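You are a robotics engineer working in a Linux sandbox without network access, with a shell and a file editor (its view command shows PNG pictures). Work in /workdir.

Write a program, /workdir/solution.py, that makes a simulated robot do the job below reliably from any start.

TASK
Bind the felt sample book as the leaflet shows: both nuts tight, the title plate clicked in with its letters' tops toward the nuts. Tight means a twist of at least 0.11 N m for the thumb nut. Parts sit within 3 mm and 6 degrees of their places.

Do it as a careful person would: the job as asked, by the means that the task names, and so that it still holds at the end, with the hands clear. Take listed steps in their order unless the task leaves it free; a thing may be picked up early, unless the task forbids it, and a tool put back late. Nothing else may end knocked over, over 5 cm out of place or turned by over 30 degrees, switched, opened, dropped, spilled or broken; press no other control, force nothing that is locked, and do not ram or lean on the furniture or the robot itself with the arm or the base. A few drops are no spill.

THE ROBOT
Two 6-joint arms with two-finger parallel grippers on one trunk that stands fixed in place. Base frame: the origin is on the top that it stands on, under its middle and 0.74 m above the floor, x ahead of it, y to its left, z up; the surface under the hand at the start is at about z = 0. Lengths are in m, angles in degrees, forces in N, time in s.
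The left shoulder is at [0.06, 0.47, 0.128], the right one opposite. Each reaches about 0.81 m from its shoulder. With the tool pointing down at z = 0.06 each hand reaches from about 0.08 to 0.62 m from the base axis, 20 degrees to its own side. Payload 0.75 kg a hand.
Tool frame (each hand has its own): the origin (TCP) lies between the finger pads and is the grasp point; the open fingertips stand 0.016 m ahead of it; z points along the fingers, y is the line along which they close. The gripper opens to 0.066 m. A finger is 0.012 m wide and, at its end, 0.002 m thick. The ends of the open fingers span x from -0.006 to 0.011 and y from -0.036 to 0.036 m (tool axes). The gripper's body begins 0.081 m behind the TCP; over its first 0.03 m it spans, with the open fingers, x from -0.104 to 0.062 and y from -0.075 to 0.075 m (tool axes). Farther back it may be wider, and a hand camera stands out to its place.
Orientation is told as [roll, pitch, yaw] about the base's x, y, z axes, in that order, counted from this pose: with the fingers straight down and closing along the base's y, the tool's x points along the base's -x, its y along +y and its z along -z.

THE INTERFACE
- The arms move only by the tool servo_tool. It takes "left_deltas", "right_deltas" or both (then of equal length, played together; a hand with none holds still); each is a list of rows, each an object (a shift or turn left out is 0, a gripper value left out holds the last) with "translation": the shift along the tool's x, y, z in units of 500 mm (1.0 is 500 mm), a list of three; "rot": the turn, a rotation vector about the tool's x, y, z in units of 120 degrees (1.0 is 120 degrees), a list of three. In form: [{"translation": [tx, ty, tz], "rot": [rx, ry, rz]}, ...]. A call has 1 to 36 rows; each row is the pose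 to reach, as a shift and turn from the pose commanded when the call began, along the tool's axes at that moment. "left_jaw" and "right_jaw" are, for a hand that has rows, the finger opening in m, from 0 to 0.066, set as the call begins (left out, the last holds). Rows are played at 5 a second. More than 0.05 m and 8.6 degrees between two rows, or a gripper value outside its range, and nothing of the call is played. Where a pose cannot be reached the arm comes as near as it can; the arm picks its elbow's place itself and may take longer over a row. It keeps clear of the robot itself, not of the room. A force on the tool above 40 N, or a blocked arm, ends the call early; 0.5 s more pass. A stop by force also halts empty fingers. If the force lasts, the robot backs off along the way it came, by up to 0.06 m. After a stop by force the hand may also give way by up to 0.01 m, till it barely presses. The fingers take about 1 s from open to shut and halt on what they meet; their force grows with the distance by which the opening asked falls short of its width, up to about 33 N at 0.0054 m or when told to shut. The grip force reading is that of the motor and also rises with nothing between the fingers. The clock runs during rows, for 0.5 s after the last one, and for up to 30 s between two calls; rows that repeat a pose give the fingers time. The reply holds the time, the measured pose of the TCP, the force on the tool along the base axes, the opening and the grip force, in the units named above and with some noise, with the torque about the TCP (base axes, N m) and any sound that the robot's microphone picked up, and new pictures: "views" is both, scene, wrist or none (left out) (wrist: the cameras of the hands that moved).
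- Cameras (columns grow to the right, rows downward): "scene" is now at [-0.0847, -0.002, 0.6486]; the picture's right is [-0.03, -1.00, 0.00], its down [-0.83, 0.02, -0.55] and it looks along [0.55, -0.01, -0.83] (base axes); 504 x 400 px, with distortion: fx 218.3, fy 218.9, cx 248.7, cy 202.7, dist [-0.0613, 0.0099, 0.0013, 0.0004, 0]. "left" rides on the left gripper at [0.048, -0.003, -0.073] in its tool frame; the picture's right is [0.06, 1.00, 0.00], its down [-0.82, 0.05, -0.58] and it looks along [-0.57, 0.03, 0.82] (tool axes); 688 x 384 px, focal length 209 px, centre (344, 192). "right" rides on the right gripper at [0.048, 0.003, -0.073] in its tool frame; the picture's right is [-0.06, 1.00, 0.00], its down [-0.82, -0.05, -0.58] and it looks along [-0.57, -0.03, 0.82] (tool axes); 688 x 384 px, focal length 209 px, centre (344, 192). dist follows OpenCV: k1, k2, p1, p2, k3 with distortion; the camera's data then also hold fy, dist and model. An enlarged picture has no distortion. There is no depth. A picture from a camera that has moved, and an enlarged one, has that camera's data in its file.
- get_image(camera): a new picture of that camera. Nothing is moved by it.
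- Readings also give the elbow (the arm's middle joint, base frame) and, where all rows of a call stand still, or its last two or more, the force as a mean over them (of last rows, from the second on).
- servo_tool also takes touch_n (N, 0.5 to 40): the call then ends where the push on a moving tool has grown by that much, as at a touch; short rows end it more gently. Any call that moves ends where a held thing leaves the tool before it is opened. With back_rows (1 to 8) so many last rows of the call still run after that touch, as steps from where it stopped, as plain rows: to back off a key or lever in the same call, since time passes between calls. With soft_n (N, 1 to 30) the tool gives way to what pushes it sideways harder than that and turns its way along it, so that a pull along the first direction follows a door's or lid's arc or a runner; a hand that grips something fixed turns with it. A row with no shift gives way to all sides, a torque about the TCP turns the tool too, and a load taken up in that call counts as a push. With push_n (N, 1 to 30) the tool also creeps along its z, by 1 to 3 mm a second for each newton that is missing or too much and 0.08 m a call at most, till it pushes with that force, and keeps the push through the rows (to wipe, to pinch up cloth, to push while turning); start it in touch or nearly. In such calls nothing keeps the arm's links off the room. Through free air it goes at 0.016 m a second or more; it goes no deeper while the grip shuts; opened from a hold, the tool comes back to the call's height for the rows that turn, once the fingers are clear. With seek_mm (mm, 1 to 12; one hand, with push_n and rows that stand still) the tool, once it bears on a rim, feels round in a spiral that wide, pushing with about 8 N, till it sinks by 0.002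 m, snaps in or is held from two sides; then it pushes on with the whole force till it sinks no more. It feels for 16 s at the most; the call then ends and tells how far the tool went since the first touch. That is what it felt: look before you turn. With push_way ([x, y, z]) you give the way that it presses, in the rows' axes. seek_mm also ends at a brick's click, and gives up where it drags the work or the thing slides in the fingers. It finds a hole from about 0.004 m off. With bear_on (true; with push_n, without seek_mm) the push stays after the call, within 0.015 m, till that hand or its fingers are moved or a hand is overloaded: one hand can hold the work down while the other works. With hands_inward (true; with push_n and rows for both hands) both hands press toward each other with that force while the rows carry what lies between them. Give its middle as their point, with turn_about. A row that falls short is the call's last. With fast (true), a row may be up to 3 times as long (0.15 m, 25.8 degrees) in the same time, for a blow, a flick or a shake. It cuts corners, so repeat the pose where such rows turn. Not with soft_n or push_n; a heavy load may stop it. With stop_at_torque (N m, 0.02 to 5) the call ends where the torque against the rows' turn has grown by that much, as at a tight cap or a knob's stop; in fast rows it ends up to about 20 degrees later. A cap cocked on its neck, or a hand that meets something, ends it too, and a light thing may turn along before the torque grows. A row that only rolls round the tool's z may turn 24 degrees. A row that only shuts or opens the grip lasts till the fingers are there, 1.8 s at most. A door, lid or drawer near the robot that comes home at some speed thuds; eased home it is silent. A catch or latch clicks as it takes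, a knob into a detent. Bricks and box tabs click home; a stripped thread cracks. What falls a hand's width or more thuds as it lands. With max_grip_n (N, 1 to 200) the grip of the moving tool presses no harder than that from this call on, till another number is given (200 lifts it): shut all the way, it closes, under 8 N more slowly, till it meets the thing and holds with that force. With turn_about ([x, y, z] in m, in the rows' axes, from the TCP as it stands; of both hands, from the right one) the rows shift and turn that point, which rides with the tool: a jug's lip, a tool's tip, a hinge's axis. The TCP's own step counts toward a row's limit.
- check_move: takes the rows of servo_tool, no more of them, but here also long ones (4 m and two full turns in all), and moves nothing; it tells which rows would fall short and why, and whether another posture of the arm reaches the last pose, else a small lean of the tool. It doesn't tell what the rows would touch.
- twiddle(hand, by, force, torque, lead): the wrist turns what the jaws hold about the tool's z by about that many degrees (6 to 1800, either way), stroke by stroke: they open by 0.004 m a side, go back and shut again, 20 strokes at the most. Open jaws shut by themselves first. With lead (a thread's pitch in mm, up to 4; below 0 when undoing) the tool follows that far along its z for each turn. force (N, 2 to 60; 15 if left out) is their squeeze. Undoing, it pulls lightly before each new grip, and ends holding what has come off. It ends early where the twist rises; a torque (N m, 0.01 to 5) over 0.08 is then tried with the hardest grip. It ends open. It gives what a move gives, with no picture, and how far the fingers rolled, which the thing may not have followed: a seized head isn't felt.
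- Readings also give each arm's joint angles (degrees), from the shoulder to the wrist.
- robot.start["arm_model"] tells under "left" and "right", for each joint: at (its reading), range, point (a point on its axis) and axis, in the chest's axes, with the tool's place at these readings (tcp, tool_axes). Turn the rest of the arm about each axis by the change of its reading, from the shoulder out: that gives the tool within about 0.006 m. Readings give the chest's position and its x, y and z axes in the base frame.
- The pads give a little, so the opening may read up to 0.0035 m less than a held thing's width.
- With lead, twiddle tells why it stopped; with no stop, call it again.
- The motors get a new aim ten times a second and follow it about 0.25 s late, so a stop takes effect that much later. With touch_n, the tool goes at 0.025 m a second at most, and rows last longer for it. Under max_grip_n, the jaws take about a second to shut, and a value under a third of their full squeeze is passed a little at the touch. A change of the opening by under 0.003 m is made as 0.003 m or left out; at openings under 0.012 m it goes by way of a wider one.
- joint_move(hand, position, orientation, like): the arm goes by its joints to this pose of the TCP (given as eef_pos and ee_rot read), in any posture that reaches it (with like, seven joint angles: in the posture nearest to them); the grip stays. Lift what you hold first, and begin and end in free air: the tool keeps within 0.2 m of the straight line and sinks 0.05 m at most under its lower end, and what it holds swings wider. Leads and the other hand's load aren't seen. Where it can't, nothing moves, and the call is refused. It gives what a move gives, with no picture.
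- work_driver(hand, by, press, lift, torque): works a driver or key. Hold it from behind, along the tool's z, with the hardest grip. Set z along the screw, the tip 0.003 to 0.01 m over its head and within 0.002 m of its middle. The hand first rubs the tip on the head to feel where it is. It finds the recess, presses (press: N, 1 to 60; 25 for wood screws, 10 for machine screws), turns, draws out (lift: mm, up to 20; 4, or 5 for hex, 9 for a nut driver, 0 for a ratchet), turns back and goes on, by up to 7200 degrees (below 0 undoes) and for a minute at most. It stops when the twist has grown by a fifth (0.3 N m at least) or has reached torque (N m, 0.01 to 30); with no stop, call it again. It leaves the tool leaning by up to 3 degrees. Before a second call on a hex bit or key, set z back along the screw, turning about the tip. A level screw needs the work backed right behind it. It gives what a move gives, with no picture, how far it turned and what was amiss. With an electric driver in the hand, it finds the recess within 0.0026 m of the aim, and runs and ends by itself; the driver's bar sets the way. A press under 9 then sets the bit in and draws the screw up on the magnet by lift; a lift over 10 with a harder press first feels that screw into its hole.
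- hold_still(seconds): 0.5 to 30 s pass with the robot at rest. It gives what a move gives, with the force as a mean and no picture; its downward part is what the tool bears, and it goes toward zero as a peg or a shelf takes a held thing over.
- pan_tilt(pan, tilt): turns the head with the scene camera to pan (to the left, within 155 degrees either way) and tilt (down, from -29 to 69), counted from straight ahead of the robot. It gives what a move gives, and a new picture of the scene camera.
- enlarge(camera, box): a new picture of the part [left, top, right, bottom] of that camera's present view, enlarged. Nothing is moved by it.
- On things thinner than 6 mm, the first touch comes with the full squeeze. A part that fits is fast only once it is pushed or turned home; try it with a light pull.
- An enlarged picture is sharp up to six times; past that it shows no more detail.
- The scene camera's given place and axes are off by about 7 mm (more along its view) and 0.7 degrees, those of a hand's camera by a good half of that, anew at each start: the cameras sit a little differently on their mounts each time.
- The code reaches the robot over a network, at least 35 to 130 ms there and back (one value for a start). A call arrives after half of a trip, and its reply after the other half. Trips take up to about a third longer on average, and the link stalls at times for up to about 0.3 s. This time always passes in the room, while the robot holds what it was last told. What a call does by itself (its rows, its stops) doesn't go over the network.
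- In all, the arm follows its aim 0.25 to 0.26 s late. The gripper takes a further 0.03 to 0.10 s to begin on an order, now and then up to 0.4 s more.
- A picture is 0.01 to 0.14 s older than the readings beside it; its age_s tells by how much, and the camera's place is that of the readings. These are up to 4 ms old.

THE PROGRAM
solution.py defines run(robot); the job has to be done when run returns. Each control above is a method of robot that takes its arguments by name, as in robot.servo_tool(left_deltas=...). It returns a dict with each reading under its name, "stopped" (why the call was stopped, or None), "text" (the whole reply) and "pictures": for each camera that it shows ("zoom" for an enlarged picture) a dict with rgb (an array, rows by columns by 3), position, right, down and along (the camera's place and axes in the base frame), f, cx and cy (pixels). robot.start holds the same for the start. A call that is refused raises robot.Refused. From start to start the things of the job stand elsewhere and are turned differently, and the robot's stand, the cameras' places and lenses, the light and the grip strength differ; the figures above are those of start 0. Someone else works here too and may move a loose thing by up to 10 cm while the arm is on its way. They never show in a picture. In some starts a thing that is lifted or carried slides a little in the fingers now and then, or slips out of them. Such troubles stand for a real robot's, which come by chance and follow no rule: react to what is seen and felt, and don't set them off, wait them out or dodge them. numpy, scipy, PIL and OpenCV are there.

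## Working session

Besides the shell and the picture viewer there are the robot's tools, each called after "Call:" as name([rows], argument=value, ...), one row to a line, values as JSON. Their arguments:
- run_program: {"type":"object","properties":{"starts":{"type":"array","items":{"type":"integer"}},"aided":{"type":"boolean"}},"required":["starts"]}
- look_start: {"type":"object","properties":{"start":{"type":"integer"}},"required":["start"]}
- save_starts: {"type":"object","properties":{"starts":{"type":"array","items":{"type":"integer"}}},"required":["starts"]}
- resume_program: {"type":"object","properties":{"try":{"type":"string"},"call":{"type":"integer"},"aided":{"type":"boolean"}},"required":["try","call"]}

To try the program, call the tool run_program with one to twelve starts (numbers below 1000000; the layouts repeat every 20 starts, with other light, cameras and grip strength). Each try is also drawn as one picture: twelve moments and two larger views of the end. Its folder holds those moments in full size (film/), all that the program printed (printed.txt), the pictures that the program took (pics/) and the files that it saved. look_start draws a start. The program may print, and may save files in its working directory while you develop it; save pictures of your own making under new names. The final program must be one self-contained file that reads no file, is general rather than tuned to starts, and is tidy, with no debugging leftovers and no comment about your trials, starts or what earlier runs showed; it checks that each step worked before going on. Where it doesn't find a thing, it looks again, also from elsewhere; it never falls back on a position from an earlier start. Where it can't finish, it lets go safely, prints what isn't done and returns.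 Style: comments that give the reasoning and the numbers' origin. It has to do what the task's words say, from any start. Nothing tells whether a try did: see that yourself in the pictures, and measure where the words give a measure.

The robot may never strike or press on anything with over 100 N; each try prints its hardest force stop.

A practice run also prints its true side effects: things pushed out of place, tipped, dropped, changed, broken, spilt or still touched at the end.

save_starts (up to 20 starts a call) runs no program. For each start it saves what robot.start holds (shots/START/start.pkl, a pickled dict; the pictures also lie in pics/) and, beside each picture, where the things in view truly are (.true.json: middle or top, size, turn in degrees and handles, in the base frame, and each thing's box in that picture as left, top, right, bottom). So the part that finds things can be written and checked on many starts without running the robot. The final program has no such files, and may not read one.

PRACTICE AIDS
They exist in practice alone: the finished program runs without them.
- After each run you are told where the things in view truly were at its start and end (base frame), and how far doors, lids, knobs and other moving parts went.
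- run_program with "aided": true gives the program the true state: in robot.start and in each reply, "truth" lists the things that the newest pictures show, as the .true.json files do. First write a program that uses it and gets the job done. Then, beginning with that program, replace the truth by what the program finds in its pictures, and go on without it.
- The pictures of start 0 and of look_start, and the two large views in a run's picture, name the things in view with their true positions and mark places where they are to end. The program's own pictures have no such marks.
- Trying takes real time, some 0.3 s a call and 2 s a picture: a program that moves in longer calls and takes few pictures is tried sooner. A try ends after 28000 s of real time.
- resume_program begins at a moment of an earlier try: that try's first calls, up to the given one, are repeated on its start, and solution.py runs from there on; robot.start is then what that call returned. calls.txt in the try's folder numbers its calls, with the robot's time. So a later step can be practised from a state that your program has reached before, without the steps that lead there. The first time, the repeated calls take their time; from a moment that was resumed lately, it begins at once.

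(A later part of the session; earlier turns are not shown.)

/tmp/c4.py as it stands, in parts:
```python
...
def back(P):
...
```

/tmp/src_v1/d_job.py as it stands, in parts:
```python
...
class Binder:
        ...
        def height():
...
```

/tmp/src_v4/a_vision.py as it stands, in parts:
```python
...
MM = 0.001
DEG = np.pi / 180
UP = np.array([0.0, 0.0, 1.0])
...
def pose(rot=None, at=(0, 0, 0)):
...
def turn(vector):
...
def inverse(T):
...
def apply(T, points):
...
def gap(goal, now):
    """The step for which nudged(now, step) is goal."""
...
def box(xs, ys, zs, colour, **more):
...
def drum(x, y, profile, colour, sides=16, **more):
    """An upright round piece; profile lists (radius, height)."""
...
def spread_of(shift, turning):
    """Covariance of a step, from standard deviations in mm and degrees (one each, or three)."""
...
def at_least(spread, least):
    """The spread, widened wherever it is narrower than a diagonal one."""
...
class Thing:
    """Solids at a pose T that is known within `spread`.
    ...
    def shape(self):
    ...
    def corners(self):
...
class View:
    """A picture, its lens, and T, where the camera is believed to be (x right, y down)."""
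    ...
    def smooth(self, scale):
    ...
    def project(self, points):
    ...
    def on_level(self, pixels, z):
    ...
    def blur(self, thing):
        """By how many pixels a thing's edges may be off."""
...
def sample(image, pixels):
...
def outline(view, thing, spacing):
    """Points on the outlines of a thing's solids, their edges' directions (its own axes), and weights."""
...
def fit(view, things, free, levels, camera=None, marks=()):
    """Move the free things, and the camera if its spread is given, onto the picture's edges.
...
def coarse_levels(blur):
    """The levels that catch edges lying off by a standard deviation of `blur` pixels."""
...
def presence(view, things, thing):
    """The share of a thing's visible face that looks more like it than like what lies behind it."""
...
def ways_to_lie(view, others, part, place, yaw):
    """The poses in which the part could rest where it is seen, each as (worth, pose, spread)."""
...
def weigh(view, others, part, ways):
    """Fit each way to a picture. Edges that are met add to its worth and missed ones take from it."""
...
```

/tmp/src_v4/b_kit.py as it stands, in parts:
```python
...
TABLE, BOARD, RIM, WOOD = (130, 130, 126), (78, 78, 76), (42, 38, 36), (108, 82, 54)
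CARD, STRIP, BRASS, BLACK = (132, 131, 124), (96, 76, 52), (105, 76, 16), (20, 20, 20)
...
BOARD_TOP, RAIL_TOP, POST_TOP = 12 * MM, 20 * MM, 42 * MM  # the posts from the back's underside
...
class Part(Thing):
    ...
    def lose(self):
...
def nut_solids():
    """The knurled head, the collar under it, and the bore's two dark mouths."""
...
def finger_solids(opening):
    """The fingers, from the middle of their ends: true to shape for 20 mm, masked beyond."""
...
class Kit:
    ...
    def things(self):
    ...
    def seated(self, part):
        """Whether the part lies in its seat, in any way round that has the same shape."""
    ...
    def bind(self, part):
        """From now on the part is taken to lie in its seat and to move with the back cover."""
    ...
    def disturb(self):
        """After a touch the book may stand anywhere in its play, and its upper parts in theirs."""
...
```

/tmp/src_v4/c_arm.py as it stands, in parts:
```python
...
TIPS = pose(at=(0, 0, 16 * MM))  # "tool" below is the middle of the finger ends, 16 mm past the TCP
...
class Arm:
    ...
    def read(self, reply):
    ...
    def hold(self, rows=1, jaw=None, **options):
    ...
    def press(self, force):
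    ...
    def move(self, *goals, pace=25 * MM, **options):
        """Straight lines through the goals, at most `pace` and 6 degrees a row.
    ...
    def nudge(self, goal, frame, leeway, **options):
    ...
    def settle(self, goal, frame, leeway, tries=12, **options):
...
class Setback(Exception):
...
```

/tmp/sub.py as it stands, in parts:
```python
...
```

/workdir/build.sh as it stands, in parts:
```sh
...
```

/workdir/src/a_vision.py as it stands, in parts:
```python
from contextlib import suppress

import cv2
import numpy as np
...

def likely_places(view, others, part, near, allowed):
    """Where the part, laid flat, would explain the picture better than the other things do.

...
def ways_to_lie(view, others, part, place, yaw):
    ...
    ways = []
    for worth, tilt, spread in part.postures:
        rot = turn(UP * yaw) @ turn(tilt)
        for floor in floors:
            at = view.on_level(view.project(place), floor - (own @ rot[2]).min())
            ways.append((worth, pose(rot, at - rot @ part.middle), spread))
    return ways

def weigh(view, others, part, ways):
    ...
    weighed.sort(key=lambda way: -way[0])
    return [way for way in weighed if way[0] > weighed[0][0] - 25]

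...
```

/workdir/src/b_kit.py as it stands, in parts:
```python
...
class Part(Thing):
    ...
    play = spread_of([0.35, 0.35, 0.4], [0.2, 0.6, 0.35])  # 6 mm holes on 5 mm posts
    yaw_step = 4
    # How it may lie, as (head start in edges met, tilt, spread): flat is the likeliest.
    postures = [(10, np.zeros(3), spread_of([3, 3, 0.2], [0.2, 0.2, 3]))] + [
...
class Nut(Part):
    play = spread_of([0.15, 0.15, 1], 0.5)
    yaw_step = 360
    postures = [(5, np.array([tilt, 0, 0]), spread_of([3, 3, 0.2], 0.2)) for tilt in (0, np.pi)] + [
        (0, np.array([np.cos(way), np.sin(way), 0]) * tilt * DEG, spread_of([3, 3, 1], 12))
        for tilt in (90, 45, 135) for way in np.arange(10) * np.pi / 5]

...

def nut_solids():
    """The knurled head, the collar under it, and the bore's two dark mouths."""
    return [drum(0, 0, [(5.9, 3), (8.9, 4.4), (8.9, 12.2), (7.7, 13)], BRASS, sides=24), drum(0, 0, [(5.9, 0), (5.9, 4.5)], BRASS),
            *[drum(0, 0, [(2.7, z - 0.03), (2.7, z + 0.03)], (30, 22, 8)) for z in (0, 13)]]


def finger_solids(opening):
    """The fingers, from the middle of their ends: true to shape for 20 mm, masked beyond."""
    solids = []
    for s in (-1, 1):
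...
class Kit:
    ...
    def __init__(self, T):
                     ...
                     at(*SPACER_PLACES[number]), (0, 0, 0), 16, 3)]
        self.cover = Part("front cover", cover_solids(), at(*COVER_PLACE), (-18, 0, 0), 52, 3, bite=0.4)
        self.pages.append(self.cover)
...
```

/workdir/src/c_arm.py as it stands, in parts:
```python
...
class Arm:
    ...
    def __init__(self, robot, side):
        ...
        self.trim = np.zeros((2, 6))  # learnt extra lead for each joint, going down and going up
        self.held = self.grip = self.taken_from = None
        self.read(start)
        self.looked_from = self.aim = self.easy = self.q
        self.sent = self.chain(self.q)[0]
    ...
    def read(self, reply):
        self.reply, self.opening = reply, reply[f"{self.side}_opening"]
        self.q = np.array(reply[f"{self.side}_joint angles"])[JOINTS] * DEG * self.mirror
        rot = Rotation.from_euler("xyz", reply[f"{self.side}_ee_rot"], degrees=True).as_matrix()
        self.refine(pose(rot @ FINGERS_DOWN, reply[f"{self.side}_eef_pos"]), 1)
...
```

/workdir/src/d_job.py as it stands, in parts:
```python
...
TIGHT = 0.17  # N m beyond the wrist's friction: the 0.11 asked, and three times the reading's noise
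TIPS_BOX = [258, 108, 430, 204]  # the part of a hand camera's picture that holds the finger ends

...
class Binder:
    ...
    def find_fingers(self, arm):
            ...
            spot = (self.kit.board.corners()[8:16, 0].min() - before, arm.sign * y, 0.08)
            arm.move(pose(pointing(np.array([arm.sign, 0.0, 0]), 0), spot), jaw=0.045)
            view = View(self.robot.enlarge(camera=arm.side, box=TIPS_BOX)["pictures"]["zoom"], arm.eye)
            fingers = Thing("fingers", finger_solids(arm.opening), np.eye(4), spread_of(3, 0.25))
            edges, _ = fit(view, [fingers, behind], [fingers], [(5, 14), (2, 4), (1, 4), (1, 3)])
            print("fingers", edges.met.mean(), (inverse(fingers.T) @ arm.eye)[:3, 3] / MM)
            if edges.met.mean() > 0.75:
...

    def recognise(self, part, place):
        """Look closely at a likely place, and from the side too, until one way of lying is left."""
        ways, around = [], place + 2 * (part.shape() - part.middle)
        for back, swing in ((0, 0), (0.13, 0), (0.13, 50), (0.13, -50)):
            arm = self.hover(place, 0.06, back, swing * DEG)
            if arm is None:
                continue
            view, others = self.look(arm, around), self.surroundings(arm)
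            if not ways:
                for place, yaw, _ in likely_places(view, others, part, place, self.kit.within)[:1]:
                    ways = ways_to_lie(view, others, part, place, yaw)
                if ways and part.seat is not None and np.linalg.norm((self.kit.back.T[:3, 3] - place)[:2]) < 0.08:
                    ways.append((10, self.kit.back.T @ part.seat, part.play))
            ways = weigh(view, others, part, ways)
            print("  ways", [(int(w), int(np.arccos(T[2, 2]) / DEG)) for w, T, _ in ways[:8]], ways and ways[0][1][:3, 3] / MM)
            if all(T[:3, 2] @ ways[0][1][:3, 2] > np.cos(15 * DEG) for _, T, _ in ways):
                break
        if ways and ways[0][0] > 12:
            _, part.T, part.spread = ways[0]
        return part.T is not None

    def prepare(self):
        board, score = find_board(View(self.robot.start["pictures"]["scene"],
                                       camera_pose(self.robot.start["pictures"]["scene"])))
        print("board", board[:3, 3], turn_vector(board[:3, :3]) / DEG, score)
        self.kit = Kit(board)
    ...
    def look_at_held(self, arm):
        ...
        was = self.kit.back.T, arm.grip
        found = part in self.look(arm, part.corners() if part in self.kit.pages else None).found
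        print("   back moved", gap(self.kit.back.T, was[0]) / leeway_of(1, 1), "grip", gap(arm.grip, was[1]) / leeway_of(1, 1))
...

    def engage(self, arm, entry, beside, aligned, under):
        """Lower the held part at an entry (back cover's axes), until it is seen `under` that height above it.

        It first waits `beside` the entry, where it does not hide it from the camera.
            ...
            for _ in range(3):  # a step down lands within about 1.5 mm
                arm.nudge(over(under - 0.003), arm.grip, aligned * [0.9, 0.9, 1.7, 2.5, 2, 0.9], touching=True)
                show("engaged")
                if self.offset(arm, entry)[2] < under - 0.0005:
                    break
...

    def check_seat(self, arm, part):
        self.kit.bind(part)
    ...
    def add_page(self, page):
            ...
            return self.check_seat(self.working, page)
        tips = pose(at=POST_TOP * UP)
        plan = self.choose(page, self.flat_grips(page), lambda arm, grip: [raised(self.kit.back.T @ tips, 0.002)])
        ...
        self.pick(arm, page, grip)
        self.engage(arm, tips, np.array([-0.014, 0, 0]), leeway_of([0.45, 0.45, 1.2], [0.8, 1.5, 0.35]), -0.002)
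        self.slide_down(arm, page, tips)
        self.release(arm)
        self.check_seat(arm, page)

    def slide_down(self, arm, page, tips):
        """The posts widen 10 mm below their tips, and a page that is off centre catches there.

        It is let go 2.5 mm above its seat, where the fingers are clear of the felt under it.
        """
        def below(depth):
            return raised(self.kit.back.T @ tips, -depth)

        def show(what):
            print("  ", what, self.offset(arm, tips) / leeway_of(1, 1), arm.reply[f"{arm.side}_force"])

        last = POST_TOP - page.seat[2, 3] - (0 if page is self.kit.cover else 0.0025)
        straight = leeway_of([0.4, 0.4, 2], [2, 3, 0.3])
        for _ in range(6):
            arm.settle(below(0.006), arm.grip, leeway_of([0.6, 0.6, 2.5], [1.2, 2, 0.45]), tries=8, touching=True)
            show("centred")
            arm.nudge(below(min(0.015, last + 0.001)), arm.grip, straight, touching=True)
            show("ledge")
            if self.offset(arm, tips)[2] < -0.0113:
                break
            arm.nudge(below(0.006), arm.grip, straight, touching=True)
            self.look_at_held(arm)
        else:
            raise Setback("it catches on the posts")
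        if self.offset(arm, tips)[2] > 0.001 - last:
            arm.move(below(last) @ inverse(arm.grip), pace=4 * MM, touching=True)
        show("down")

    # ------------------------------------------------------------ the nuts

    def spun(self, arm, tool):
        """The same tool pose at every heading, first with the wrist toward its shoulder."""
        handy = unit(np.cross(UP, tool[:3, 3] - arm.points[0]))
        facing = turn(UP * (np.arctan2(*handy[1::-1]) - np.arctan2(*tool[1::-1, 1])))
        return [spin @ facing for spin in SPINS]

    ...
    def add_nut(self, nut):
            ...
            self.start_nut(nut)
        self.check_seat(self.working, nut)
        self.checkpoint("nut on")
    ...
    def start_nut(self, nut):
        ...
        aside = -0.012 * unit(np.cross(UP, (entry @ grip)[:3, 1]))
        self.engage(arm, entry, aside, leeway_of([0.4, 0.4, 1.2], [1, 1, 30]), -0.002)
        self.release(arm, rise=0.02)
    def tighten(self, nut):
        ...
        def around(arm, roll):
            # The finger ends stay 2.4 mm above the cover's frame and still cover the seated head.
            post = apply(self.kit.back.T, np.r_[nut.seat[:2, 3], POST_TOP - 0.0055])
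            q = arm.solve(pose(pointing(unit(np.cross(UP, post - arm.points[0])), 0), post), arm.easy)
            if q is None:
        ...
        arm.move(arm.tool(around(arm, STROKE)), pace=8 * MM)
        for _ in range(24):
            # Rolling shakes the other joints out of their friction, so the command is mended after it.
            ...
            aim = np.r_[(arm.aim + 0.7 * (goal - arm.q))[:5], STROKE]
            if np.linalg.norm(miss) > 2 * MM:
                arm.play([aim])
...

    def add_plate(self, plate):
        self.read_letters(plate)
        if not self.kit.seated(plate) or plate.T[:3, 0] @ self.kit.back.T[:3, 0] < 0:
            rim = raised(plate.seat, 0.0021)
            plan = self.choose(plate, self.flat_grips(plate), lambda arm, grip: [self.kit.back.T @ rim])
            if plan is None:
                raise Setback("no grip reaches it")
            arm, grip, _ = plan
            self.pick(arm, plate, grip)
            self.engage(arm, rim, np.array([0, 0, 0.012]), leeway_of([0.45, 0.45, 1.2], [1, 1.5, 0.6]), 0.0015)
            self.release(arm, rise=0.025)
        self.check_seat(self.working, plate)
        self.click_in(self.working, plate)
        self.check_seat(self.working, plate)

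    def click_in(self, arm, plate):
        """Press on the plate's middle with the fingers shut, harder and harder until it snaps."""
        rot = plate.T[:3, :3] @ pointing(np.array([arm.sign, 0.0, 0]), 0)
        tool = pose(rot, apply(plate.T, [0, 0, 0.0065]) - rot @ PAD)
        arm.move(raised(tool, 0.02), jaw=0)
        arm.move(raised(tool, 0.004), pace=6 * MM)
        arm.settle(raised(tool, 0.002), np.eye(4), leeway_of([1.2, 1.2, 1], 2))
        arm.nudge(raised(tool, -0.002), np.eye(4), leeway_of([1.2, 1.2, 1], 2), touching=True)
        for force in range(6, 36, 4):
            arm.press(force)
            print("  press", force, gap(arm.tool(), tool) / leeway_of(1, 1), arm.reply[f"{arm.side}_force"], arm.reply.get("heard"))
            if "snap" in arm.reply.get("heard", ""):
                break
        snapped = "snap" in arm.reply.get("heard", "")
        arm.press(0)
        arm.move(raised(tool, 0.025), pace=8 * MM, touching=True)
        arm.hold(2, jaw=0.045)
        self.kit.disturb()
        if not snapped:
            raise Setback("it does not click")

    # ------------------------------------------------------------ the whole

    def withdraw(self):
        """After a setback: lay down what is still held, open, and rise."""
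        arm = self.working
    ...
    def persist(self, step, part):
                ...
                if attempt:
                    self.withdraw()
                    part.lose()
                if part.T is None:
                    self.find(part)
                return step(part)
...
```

View /workdir/pics/m.png

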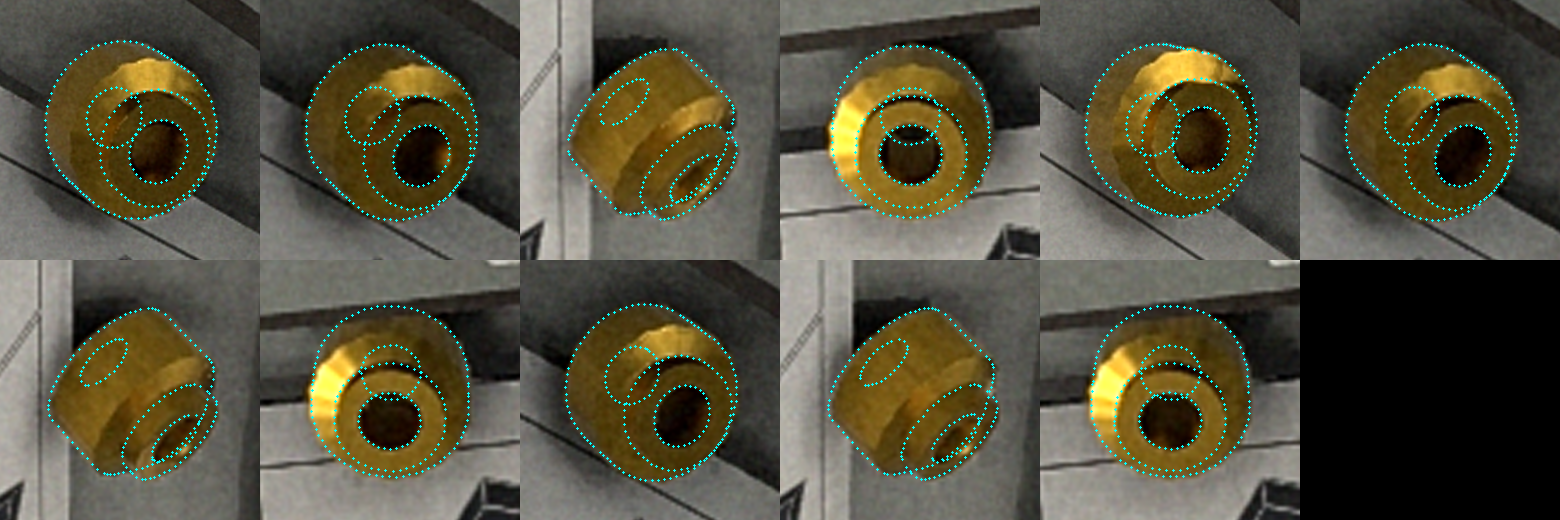

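```bash
cd /workdir; cat > /tmp/e2.py <<'E'
exec(open('/tmp/sub.py').read())
between('b','def nut_solids():','def finger_solids','''def nut_solids():
    """Collar, knurled head and top, and the bore's two dark mouths. The head mirrors the dark ground."""
    return [drum(0, 0, [(6.2, 0), (6.2, 2.2)], BRASS),
            drum(0, 0, [(6.2, 1.8), (8.9, 3.8), (8.9, 11.9)], 0.75 * np.array(BRASS), sides=24),
            drum(0, 0, [(8.9, 11.9), (7.7, 13)], BRASS, sides=24),
            *[drum(0, 0, [(r, z - 0.03), (r, z + 0.03)], (30, 22, 8)) for r, z in ((3.5, 0), (2.7, 13))]]


''')
sub('b','for tilt in (90, 45, 135) for way','for tilt in (90, 55, 135) for way')
sub('a','def likely_places(','''def dark_shift(view, points, span):
    """The shift, up to span each way, that lays these points nearest to the outline of what is dark."""
    dark = cv2.threshold(view.smooth(1).mean(-1).astype(np.uint8), 0, 1, cv2.THRESH_OTSU)[1]
    distance = sum(cv2.distanceTransform(side, cv2.DIST_L2, 3) for side in (dark, 1 - dark))
    shifts = np.stack(np.meshgrid(*[np.linspace(-span, span, 25)] * 3), -1).reshape(-1, 1, 3)
    return shifts[sample(distance, view.project(points + shifts)).mean((1, 2)).argmin(), 0]


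def likely_places(''')
sub('d','''spot), jaw=0.045)''','''spot), jaw=0.038)''')
sub('d','''            edges, _ = fit(view, [fingers, behind], [fingers], [(5, 14), (2, 4), (1, 4), (1, 3)])
''','''            ends = outline(view, fingers, 12)[0]
            fingers.T = pose(at=dark_shift(view, ends[ends[:, 2] > -0.012], 0.02))
            edges, _ = fit(view, [fingers, behind], [fingers], [(4, 4), (2, 4), (1, 4), (1, 3)])
''')
sub('a','''    for worth, tilt, spread in part.postures:
        rot = turn(UP * yaw) @ turn(tilt)
        for floor in floors:
            at = view.on_level(view.project(place), floor - (own @ rot[2]).min())
            ways.append((worth, pose(rot, at - rot @ part.middle), spread))
''','''    for (worth, tilt, spread), heading, floor in product(part.postures, part.look_alike, floors):
        rot = turn(UP * (yaw + heading)) @ turn(tilt)
        at = view.on_level(view.project(place), floor - (own @ rot[2]).min())
        ways.append((worth, pose(rot, at - rot @ part.middle), spread))
''')
sub('a','from contextlib import suppress\n','from contextlib import suppress\nfrom itertools import product\n')
sub('b','    yaw_step = 4\n','    yaw_step, look_alike = 4, (0, np.pi)\n')
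sub('b','    yaw_step = 360\n','    yaw_step, look_alike = 360, (0,)\n')
E
python /tmp/e2.py; cat > /tmp/f1.py <<'E'
exec(open('/workdir/tools/lk.py').read())
np.set_printoptions(suppress=True,precision=2,linewidth=200)
b=state('034_start15/state0293.pkl')
eyes={a.side:inverse(TIPS)@a.mount for a in b.arms}
behind = Thing("table", [box((-300, 300), (-300, 300), (100, 110), TABLE, edges=False)], np.eye(4))
import time
for run in sorted(glob.glob('runs/035*')):
    pic=picture(sorted(glob.glob(f'{run}/pics/*_zoom.png'))[0]); t=time.time()
    view=View(pic,eyes['left'])
    fingers = Thing("fingers", finger_solids(0.045), np.eye(4), spread_of(3, 0.25))
    ends = outline(view, fingers, 12)[0]
    fingers.T = pose(at=dark_shift(view, ends[ends[:, 2] > -0.012], 0.02)); s=fingers.T[:3,3]/MM
    edges,_=fit(view,[fingers,behind],[fingers],[(4, 4), (2, 4), (1, 4), (1, 3)])
    print(run,s,edges.met.mean(),len(edges.met),gap(fingers.T,np.eye(4))/leeway_of(1,1),time.time()-t)
E
python /tmp/f1.py
cat >> tools/lk.py <<'E'
def replay(G,looks,name,place,hide=lambda kit:None,n=6):
    """Offline recognise over logged looks."""
    get,L=G; ways=[]
    for i in looks:
        v,kit,fg,l=get(i); part=kit.nuts[0] if name=='nut' else [p for p in kit.pages+[kit.plate] if p.name==name][0]
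        part.T=None; hide(kit); others=kit.things()+[fg]
        if not ways:
            for pl,yaw,_ in likely_places(v,others,part,place,kit.within)[:1]: ways=ways_to_lie(v,others,part,pl,yaw)
        t=time.process_time(); k=len(ways); ways=weigh(v,others,part,ways)
        print(' ',i,k,[(int(w),int(np.arccos(T[2,2])/DEG),int(np.arctan2(T[1,0],T[0,0])/DEG)) for w,T,_ in ways[:n]],ways and apply(ways[0][1],part.middle)/MM,f'{time.process_time()-t:.1f}s')
    return ways
import time
E
cat > /tmp/r1.py <<'E'
exec(open('/workdir/tools/lk.py').read())
np.set_printoptions(suppress=True,precision=2,linewidth=200)
A,B=rebuild('033_start10'),rebuild('035_start31')
for s in (87,92,97,102): print(s); replay(A,range(s,s+4),'nut',np.array([517,-15,20])*MM)
print('post'); replay(B,range(122,126),'nut',np.array([351,-13,20])*MM)
replay(A,range(83,87),'nut',np.array([336,59,20])*MM)
print('flat'); replay(B,[87],'nut',np.array([403,-28,20])*MM); replay(B,[126],'nut',np.array([493,-41,20])*MM)
print('cover')
for ls,p in (([47],(332,-4)),([49],(337,4)),([58],(339,4)),([67,68],(335,9)),([69,70],(340,-33)),([76],(341,28)),([77],(341,-13)),([81],(341,1))): replay(B,ls,'front cover',np.array([*p,20])*MM)
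E
python /tmp/r1.py
```

```text
runs/035_start23 [0.   1.67 0.  ] 1.0 79 [-0.18  1.83 -0.17  0.21 -0.3  -0.03] 0.11859989166259766
runs/035_start25 [-1.67 -3.33  6.67] 1.0 78 [-1.73 -2.84  6.87  0.06 -0.07  0.28] 0.07633137702941895
runs/035_start27 [ 5.   -3.33 -8.33] 1.0 79 [ 5.7  -3.01 -9.34  0.12 -0.11  0.24] 0.06786727905273438
runs/035_start28 [-1.67  0.    0.  ] 0.9125 80 [-1.84 -0.54  0.05 -0.13 -0.21  0.17] 0.07117247581481934
runs/035_start31 [-5.  0.  5.] 0.9615384615384616 78 [-5.23  0.24  5.1   0.19 -0.24 -0.1 ] 0.06918835639953613
runs/035_start32 [-6.67  5.   -1.67] 1.0 78 [-6.22  5.1  -3.07 -0.08 -0.19  0.03] 0.06491398811340332
87
  87 64 [(49, 36, 11), (43, 144, -141), (36, 143, 141), (25, 49, -14)] [524.06 -13.21  11.79] 6.8s
  88 4 [(89, 36, 10), (81, 143, -141), (71, 143, 140)] [523.92 -13.6   11.98] 0.3s
  89 3 [(96, 142, -141), (87, 142, 139), (81, 36, 10)] [525.95 -13.11  10.64] 0.1s
  90 3 [(115, 37, 10), (113, 143, -140), (102, 143, 140)] [523.79 -11.88  11.35] 0.2s
92
  92 64 [(65, 143, 143), (64, 143, -139), (54, 37, -6), (53, 36, 10)] [525.16 -12.25  10.98] 6.2s
  93 4 [(115, 143, -139), (114, 143, 142), (94, 37, -6)] [524.55 -13.1   11.33] 0.3s
  94 3 [(137, 142, 141), (134, 142, -140)] [525.84 -13.03  10.59] 0.1s
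  95 2 [(163, 143, 142), (161, 142, -140)] [525.52 -12.07   9.96] 0.1s
97
  97 64 [(75, 143, 143), (68, 143, -137)] [525.12 -12.38  11.11] 6.2s
  98 2 [(116, 143, 143), (116, 143, -137)] [524.62 -12.92  11.25] 0.1s
  99 2 [(140, 141, -138), (136, 142, 142)] [526.   -12.95  10.54] 0.1s
  100 2 [(161, 142, -138), (161, 142, 143)] [525.78 -12.13   9.79] 0.1s
102
  102 64 [(76, 143, 139), (70, 143, -136), (57, 37, 13)] [525.08 -12.42  11.19] 5.4s
  103 3 [(124, 143, 139), (109, 143, -137)] [524.47 -13.19  11.48] 0.2s
  104 2 [(141, 143, 138), (126, 144, -139)] [526.22 -13.69  10.3 ] 0.1s
  105 2 [(170, 146, 139), (150, 146, -139)] [526.05 -12.12   9.72] 0.1s
post
  122 64 [(58, 0, 0), (42, 59, -2), (37, 59, -8)] [339.     3.03  57.76] 15.2s
  123 3 [(15, 59, -2), (14, 0, 0), (8, 59, -8)] [339.35   6.11  58.24] 0.2s
  124 3 [(-22, 58, -2), (-31, 0, 0), (-39, 59, -9)] [339.5    6.95  58.29] 0.1s
  125 3 [(-64, 58, -2), (-81, 0, 0), (-81, 59, -8)] [340.55   6.89  57.77] 0.2s
  83 64 [(27, 0, 0), (24, 118, 121), (22, 127, -132), (18, 94, 85), (16, 87, 54), (14, 38, 8)] [326.3   71.69  58.38] 15.6s
  84 7 [(62, 0, 0)] [327.14  70.17  58.49] 0.8s
  85 1 [(103, 0, 0)] [327.54  72.11  58.51] 0.1s
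  86 1 [(126, 0, 0)] [326.07  69.94  58.67] 0.1s
flat
  87 32 [(105, 0, 0)] [403.1  -26.98  21.17] 3.4s
  126 32 [(104, 0, 0)] [491.49 -39.94  21.33] 3.4s
cover
  47 40 [(155, 30, 10), (152, 30, 10), (149, 30, 10)] [330.72 -12.28  43.48] 8.0s
  49 40 [(16, 15, 10), (15, 17, -169), (14, 19, 10), (8, 0, 10), (7, 26, -169), (-7, 16, 10)] [339.07  -9.15  12.46] 7.7s
  58 40 [(84, 29, 11)] [330.52 -13.96  42.73] 7.6s
  67 40 [(111, 29, 13)] [328.95 -16.63  42.01] 6.8s
  68 1 [(317, 28, 14)] [328.72 -15.36  42.35] 0.2s
  69 40 [(126, 29, 14), (121, 29, 14)] [328.63 -15.76  42.61] 7.5s
  70 2 [(172, 29, 13), (169, 29, 13)] [328.98 -16.68  42.65] 0.2s
  76 40 [(-3, 0, 32), (-7, 2, 32), (-17, 33, -147), (-18, 13, 29), (-19, 21, 35), (-20, 0, -144)] [327.99 -29.22  13.  ] 6.4s
  77 40 [(158, 29, 13), (157, 29, 13)] [328.71 -15.74  42.46] 8.0s
  81 40 [(23, 28, 13), (18, 22, -165), (10, 12, -167), (5, 9, 11)] [327.41 -12.78  45.15] 7.6s
```

```bash
cd /workdir; cat > /tmp/s1.py <<'E'
exec(open('/workdir/tools/lk.py').read())
import re
np.set_printoptions(suppress=True,precision=2,linewidth=200)
for run in ('035_start23','035_start25','035_start28','035_start31','034_start6'):
    get,L=rebuild(run); t=open(f'runs/{run}/printed.txt').read(); out=[]
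    for part in t.split('\n== ')[1:12]:
        name=part.split('\n')[0]; i=int(re.findall(r'look (\d+) [^\n]*\n  lies',part)[-1])
        v,kit,fg,l=get(i); p=[p for p in kit.pages if p.name==name][0]; things=kit.things()+[fg]
        res=[]
        for lift in (0,2.5):
            p.T=kit.back.T@raised(p.seat,lift*MM); p.spread=spread_of([0.35,0.35,3],[2,2,0.35]); p.rides=None
            e,after=fit(v,things,[p],coarse_levels(v.blur(p))+[(1,4),(1,2)])
            res.append(gap(p.T,kit.back.T@p.seat)[2]/MM)
        out.append(f'{name[:3]}{name[-1]}:{res[0]:.1f}/{res[1]:.1f}')
    print(run,*out)
E
python /tmp/s1.py
```

```text
035_start23 gref:0.7/0.8 spa1:0.8/0.9 bluf:0.6/0.6 spa2:0.0/0.3 redf:0.4/0.4 spa3:0.8/0.9 yelf:0.3/0.3 spa4:-1.1/-1.0 pinf:0.1/0.0 spa5:-2.2/-2.1 fror:-0.7/-0.7
035_start25 gref:0.6/0.7 spa1:-1.5/-1.1 bluf:0.7/0.7 spa2:0.5/0.6 redf:0.5/0.5 spa3:-0.0/0.5 yelf:0.1/0.1 spa4:-0.1/1.1 pinf:-0.1/-0.0 spa5:-1.2/-0.8 fror:-0.8/-0.8
035_start28 gref:1.0/1.0 spa1:0.8/0.8 bluf:0.8/0.9 spa2:2.6/3.5 redf:0.9/0.9 spa3:1.7/1.9 yelf:0.2/0.2 spa4:0.8/1.6 pinf:0.2/0.2 spa5:0.4/0.5 fror:-0.7/-0.7
035_start31 gref:0.8/0.9 spa1:0.5/0.5 bluf:0.9/0.8 spa2:0.6/1.4 redf:0.5/0.6 spa3:1.0/1.2 yelf:0.1/0.1 spa4:1.2/1.2 pinf:0.1/0.1 spa5:-0.4/-0.3 fror:-0.7/-0.6
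034_start6 gref:1.0/1.0 spa1:0.9/1.0 bluf:0.5/0.4 spa2:0.4/0.8 redf:0.6/0.6 spa3:0.3/0.6 yelf:0.0/0.0 spa4:-0.3/1.1 pinf:0.4/0.4 spa5:-0.3/-0.3 fror:-0.6/-0.6
```

```bash
cd /workdir; python - <<'E'
import pickle,glob
for d in sorted(glob.glob('runs/03[345]*')):
    L=pickle.load(open(d+'/log.pkl','rb'))['log']
    print(d,[(i,r['heard']) for i,x in enumerate(L) if x for r in [x[2]] if r.get('heard')])
E
awk '/== pink/{p=1} /== spacer 5/{p=0} p' runs/035_start28/printed.txt | cut -c1-170 | head -30
```

```text
runs/033_start1 [(990, 'snap')]
runs/033_start10 []
runs/033_start2 []
runs/033_start4 [(770, 'snap')]
runs/034_start15 [(713, 'snap')]
runs/034_start2 [(696, 'snap')]
runs/034_start6 [(904, 'snap')]
runs/034_start9 [(732, 'snap')]
runs/035_start23 [(784, 'snap')]
runs/035_start25 [(824, 'snap')]
runs/035_start27 []
runs/035_start28 []
runs/035_start31 []
runs/035_start32 []
== pink leaf
  look 49 call 381 left blur 1.0 met 0.95 of 609 back cover:22/22
  shut 0.0507 [ -16.56   -2.36    1.06 1000.  ]
  STOPPED 386 servo_tool stopped in row 5 (left hand): the held thing left the tool; the commanded pose is now the measured one
pink leaf: stopped in row 5 (left hand): the held thing left the tool; the commanded pose is now the measured one
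  look 50 call 391 left blur 1.1 met 0.93 of 469 back cover:14/14
  candidate [378.56 176.24  20.  ] 4.76734
  look 51 call 393 left blur 0.9 met 0.89 of 375 back cover:9/9
  ways [(206, 0), (195, 1), (195, 1), (195, 0), (195, 0), (195, 1), (195, 1), (195, 0)] [396.23 176.67  20.27]
  look 52 call 395 left blur 0.9 met 0.95 of 596 back cover:14/14
  shut 0.0507 [ -18.46   -3.36    0.14 1000.  ]
  look 53 call 403 left blur 1.2 met 0.93 of 591 back cover:6/6 pink leaf:221/251
   back moved [-0.38  0.42 -0.01 -0.    0.   -0.46] grip [ 1.57 -1.28 -0.89 -0.17 -0.27  0.04]
   beside [-14.26   2.36   9.65   0.1   -0.63   0.28] [-1.8, 3.5, -2.0]
   aligned [ 0.05  0.13  1.96  0.39 -0.01  0.15] [-0.9, 0.8, -2.3]
   engaged [ 0.27  0.55 -1.83  0.66  0.27  0.32] [2.0, -4.3, 1.0]
   engaged [ 0.2   0.52 -1.99  0.73  0.17  0.15] [-2.1, 4.0, -2.1]
   engaged [ 0.42  0.29 -1.37  0.71  0.12  0.05] [-2.4, 5.6, -1.4]
  look 54 call 418 left blur 0.5 met 0.94 of 548 back cover:0/0 pink leaf:219/250
   back moved [0. 0. 0. 0. 0. 0.] grip [-0.39 -0.01  0.35  0.36 -0.34 -0.1 ]
   beside [-10.79  -2.6   12.59  -0.73  -0.17  -0.06] [0.8, -0.6, 0.6]
   aligned [-0.26 -0.03  2.81  0.47  0.05 -0.13] [3.1, -4.7, -0.2]
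   engaged [-0.04  0.65 -5.45  1.16  0.24 -0.12] [2.1, -3.9, -2.2]
  look 55 call 431 left blur 0.6 met 0.98 of 536 back cover:8/8 pink leaf:239/241
   back moved [ 0.23 -0.31 -0.    0.01  0.   -0.24] grip [-0.42 -0.02  0.18 -0.11  0.16  0.04]
   seen [ 0.71 -0.58 -6.1   1.5   0.06  0.08] [2.1, -3.9, -2.2]
   centred [-0.05 -0.11 -5.68  1.05  0.09  0.43] [0.8, -1.3, -2.2]
   ledge [ -0.16   0.49 -13.23   1.55   0.47  -0.03] [0.3, -0.2, -0.4]
   down [-0.05 -0.53 -9.01 -0.45 -0.16 -0.03] [0.8, -0.6, -0.9]
  look 56 call 439 left blur 0.8 met 0.98 of 564 back cover:11/11
```

```bash
cd /workdir; cat > /tmp/e3.py <<'E'
exec(open('/tmp/sub.py').read())
between('d','    def recognise(self, part, place):','    def prepare(self):','''    def recognise(self, part, place):
        """Look closely at a likely place, and from the side too, until one way of lying is left."""
        ways, around = [], place + 2 * (part.shape() - part.middle)
        for back, swing in ((0, 0), (0.13, 0), (0.13, 50), (0.13, -50)):
            arm = self.hover(place, 0.06, back, swing * DEG)
            if arm is None:
                continue
            view, others = self.look(arm, around), self.surroundings(arm)
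            ways = weigh(view, others, part, ways)
            if not ways or ways[0][0] < SURE:
                places = likely_places(view, others, part, place, self.kit.within)
                if not places:
                    return False
                ways = ways_to_lie(view, others, part, *places[0][:2])
                if part.seat is not None and np.linalg.norm((self.kit.back.T[:3, 3] - place)[:2]) < 0.08:
                    ways.append((10, self.kit.back.T @ part.seat, part.play))
                ways = weigh(view, others, part, ways)
            print("  ways", [(int(w), int(np.arccos(T[2, 2]) / DEG)) for w, T, _ in ways[:8]], ways[0][1][:3, 3] / MM)
            if ways[0][0] >= SURE and all(T[:3, 2] @ ways[0][1][:3, 2] > np.cos(15 * DEG) for _, T, _ in ways):
                break
        if ways and ways[0][0] >= SURE:
            _, part.T, part.spread = ways[0]
        return part.T is not None

''')
sub('d','TIPS_BOX =','SURE = 40  # edges met less edges missed, in a close picture; a part that is there scores 50 to 200\nTIPS_BOX =')
sub('d','''part.corners() if part in self.kit.pages else None).found''','''(part if part in self.kit.pages else self.kit.cover).corners()).found''')
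sub('d','''    def engage(self, arm, entry, beside, aligned, under):
        """Lower the held part at an entry (back cover's axes), until it is seen `under` that height above it.
''','''    def engage(self, arm, entry, beside, aligned, sink=-0.005, under=-0.002):
        """Lower the held part to `sink` above an entry (back cover's axes); it has to be seen `under` that height.
''')
sub('d','arm.nudge(over(under - 0.003), arm.grip','arm.nudge(over(sink), arm.grip')
sub('d','if self.offset(arm, entry)[2] < under - 0.0005:','if self.offset(arm, entry)[2] < sink + 0.0025:')
sub('d',', [0.8, 1.5, 0.35]), -0.002)',', [0.8, 1.5, 0.35]))')
sub('d',', [1, 1, 30]), -0.002)',', [1, 1, 30]))')
between('d','    def check_seat(self, arm, part):','        tips = pose(at=POST_TOP','''    def check_seat(self, part):
        """The part has to show in its seat, and the cover not 2 mm above it, where the posts widen."""
        self.kit.bind(part)
        if part is self.kit.cover:
            part.spread = at_least(part.spread, spread_of([0.1, 0.1, 3], [2, 2, 0.1]))
        view = self.look(self.working, self.kit.back.corners())
        share, off = presence(view, view.things, part), gap(part.T, self.kit.back.T @ part.seat)
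        print("  lies", part in view.found, f"{share:.2f}", off / leeway_of(1, 1))
        if share < 0.6 or part is self.kit.cover and off[2] > 0.7 * MM:
            part.rides = None
            raise Setback("it does not lie in its seat")

    # ------------------------------------------------------------ the pages

    def add_page(self, page):
        if self.kit.seated(page):  # it may have fallen into place
            with suppress(Setback):
                return self.check_seat(page)
''')
sub('d','self.check_seat(arm, page)','self.check_seat(page)')
sub('d','self.check_seat(self.working, nut)','self.check_seat(nut)')
between('d','    def slide_down(self, arm, page, tips):','    # ------------------------------------------------------------ the nuts','''    def slide_down(self, arm, page, tips):
        """The posts widen 10 mm below their tips, and a page that is off centre catches there.

        It is let go 2.5 mm above its seat, where the fingers are clear of the felt under it.
        """
        def below(depth):
            return self.kit.back.T @ pose(at=aside - depth * UP) @ tips

        def sinks(depth, enough):
            for _ in range(2):
                if -self.offset(arm, tips)[2] < enough:
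                    arm.nudge(below(depth), arm.grip, straight, touching=True)
                    show("ledge" if enough == past else "down")
            return -self.offset(arm, tips)[2] >= past

        def show(what):
            print("  ", what, self.offset(arm, tips) / leeway_of(1, 1), arm.reply[f"{arm.side}_force"])

        seat = POST_TOP - page.seat[2, 3]
        past, straight = min(0.012, seat - 0.0007), leeway_of([0.4, 0.4, 2], [2, 3, 0.3])
        for k in range(10):
            # The pictures may be half a millimetre off, so the later tries spiral out that far.
            aside = turn(UP * k * 137.5 * DEG)[0] * 0.25 * MM * np.sqrt(k)
            arm.settle(below(0.006), arm.grip, leeway_of([0.6, 0.6, 2.5], [1.2, 2, 0.45]), tries=8, touching=True)
            show("centred")
            if sinks(min(0.015, seat + 0.001), past):
                if -self.offset(arm, tips)[2] < seat - 0.007:
                    arm.move(below(seat - 0.0025) @ inverse(arm.grip), pace=4 * MM, touching=True)
                if sinks(seat - 0.0025, seat - 0.005):
                    return
            arm.nudge(below(0.006), arm.grip, straight, touching=True)
            self.look_at_held(arm)
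        raise Setback("it catches on the posts")

''')
sub('d','''            # The finger ends stay 2.4 mm above the cover's frame and still cover the seated head.
            post = apply(self.kit.back.T, np.r_[nut.seat[:2, 3], POST_TOP - 0.0055])
''','''            post = apply(self.kit.back.T @ nut.seat, 0.0035 * UP)  # the finger ends go just past the head
''')
sub('d','for _ in range(24):','for _ in range(45):  # it takes about ten strokes, and at times as many dry ones')
sub('d','if np.linalg.norm(miss) > 2 * MM:','if np.linalg.norm(miss[:2]) > 2 * MM or abs(miss[2]) > 3 * MM:')
between('d','    def add_plate(self, plate):','    # ------------------------------------------------------------ the whole','''    def add_plate(self, plate):
        if not (self.kit.seated(plate) and self.snapped()):
            self.read_letters(plate)
            rim = raised(plate.seat, 0.002)
            plan = self.choose(plate, self.flat_grips(plate), lambda arm, grip: [self.kit.back.T @ rim])
            if plan is None:
                raise Setback("no grip reaches it")
            arm, grip, _ = plan
            self.pick(arm, plate, grip)
            # It goes only 1 mm into its frame unpressed, too little to see: the click will tell.
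            self.engage(arm, rim, 0.012 * UP, leeway_of([0.45, 0.45, 1.2], [1, 1.5, 0.6]), sink=-0.0015, under=0.0035)
            self.release(arm, rise=0.025)
            self.check_seat(plate)
            self.click_in(arm, plate)
        self.check_seat(plate)

    def snapped(self):
        return any("snap" in arm.heard for arm in self.arms)

    def click_in(self, arm, plate):
        """Press on the plate's middle with the fingers shut, harder and harder until it snaps."""
        rot = plate.T[:3, :3] @ pointing(np.array([arm.sign, 0.0, 0]), 0)
        tool = pose(rot, apply(plate.T, [0, 0, 0.0065]) - rot @ PAD)
        arm.move(raised(tool, 0.02), jaw=0)
        arm.move(raised(tool, 0.004), pace=6 * MM)
        arm.settle(raised(tool, 0.002), np.eye(4), leeway_of([1.2, 1.2, 1], 2))
        arm.nudge(raised(tool, -0.002), np.eye(4), leeway_of([1.2, 1.2, 1], 2), touching=True)
        for force in range(6, 28, 4):
            if not self.snapped():
                arm.press(force)
                print("  press", force, gap(arm.tool(), tool) / leeway_of(1, 1), arm.reply[f"{arm.side}_force"], arm.reply.get("heard"))
        arm.press(0)
        arm.move(raised(tool, 0.025), pace=8 * MM, touching=True)
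        arm.hold(2, jaw=0.045)
        self.kit.disturb()
        if not self.snapped():
            plate.rides = None
            raise Setback("it does not click")

''')
sub('c','''        self.reply, self.opening = reply, reply[f"{self.side}_opening"]
''','''        self.reply, self.opening = reply, reply[f"{self.side}_opening"]
        self.heard += reply.get("heard") or ""
''')
sub('c','''        self.held = self.grip = self.taken_from = None
''','''        self.held = self.grip = self.taken_from = None
        self.heard = ""
''')
sub('d','''                    self.withdraw()
                    part.lose()
''','''                    self.withdraw()
                    if part.rides is not self.kit.back:
                        part.lose()
''')
sub('a','''    return [way for way in weighed if way[0] > weighed[0][0] - 25]''','''    return [way for way in weighed if way[0] > weighed[0][0] - 25]''')
E
python /tmp/e3.py && ./build.sh && grep -n "check_seat" src/d_job.py; grep -A12 "press" runs/034_start*/printed.txt | grep -h "press" | cut -c1-140
```

```text
312:    def check_seat(self, part):
329:                return self.check_seat(page)
339:        self.check_seat(page)
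408:        self.check_seat(nut)
529:            self.check_seat(plate)
531:        self.check_seat(plate)
runs/034_start15/printed.txt:  press 6 [ 0.52 -1.27  2.23 -0.62 -0.31 -0.19] [-0.3, 0.8, 12.8] None
runs/034_start15/printed.txt:  press 10 [ 0.72 -0.97  2.34 -0.57 -0.3  -0.18] [-1.4, 2.1, 17.4] None
runs/034_start15/printed.txt:  press 14 [ 0.3  -0.95  1.04 -0.56 -0.24 -0.18] [-1.4, 2.5, 20.3] snap
runs/034_start2/printed.txt:  press 6 [-0.41  0.31  0.73  0.48 -0.21 -0.03] [1.8, 3.3, 13.5] None
runs/034_start2/printed.txt:  press 10 [-0.52  0.28  0.52  0.45 -0.21 -0.02] [-2.1, -4.1, 15.4] None
runs/034_start2/printed.txt:  press 14 [-0.94  0.26 -0.49  0.33 -0.13  0.04] [-0.8, -2.4, 20.7] snap
runs/034_start6/printed.txt:  press 6 [ 0.35  0.15 -0.48 -0.07 -0.91 -0.62] [0.2, -0.5, 10.5] None
runs/034_start6/printed.txt:  press 10 [ 0.25  0.05 -0.58 -0.09 -0.9  -0.62] [0.3, 0.7, 17.6] None
runs/034_start6/printed.txt:  press 14 [ 0.35  0.2  -1.41 -0.18 -0.95 -0.59] [-0.1, -1.4, 19.4] snap
runs/034_start9/printed.txt:  press 6 [ 0.    0.48 -1.44  0.46 -0.21 -0.01] [0.6, 2.7, 14.6] None
runs/034_start9/printed.txt:  press 10 [-0.19  0.47 -1.64  0.44 -0.2  -0.  ] [-1.8, -2.5, 16.3] None
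runs/034_start9/printed.txt:  press 14 [ 0.01  0.48 -2.53  0.39 -0.25  0.01] [-0.4, -0.9, 21.8] snap
```

```bash
cd /workdir; sed -i 's/for force in range(6, 28, 4):/for force in range(6, 24, 4):/' src/d_job.py; ./build.sh; rm -rf /tmp/src_v4; cp -r src /tmp/src_v4
```

```text
(no output)
```

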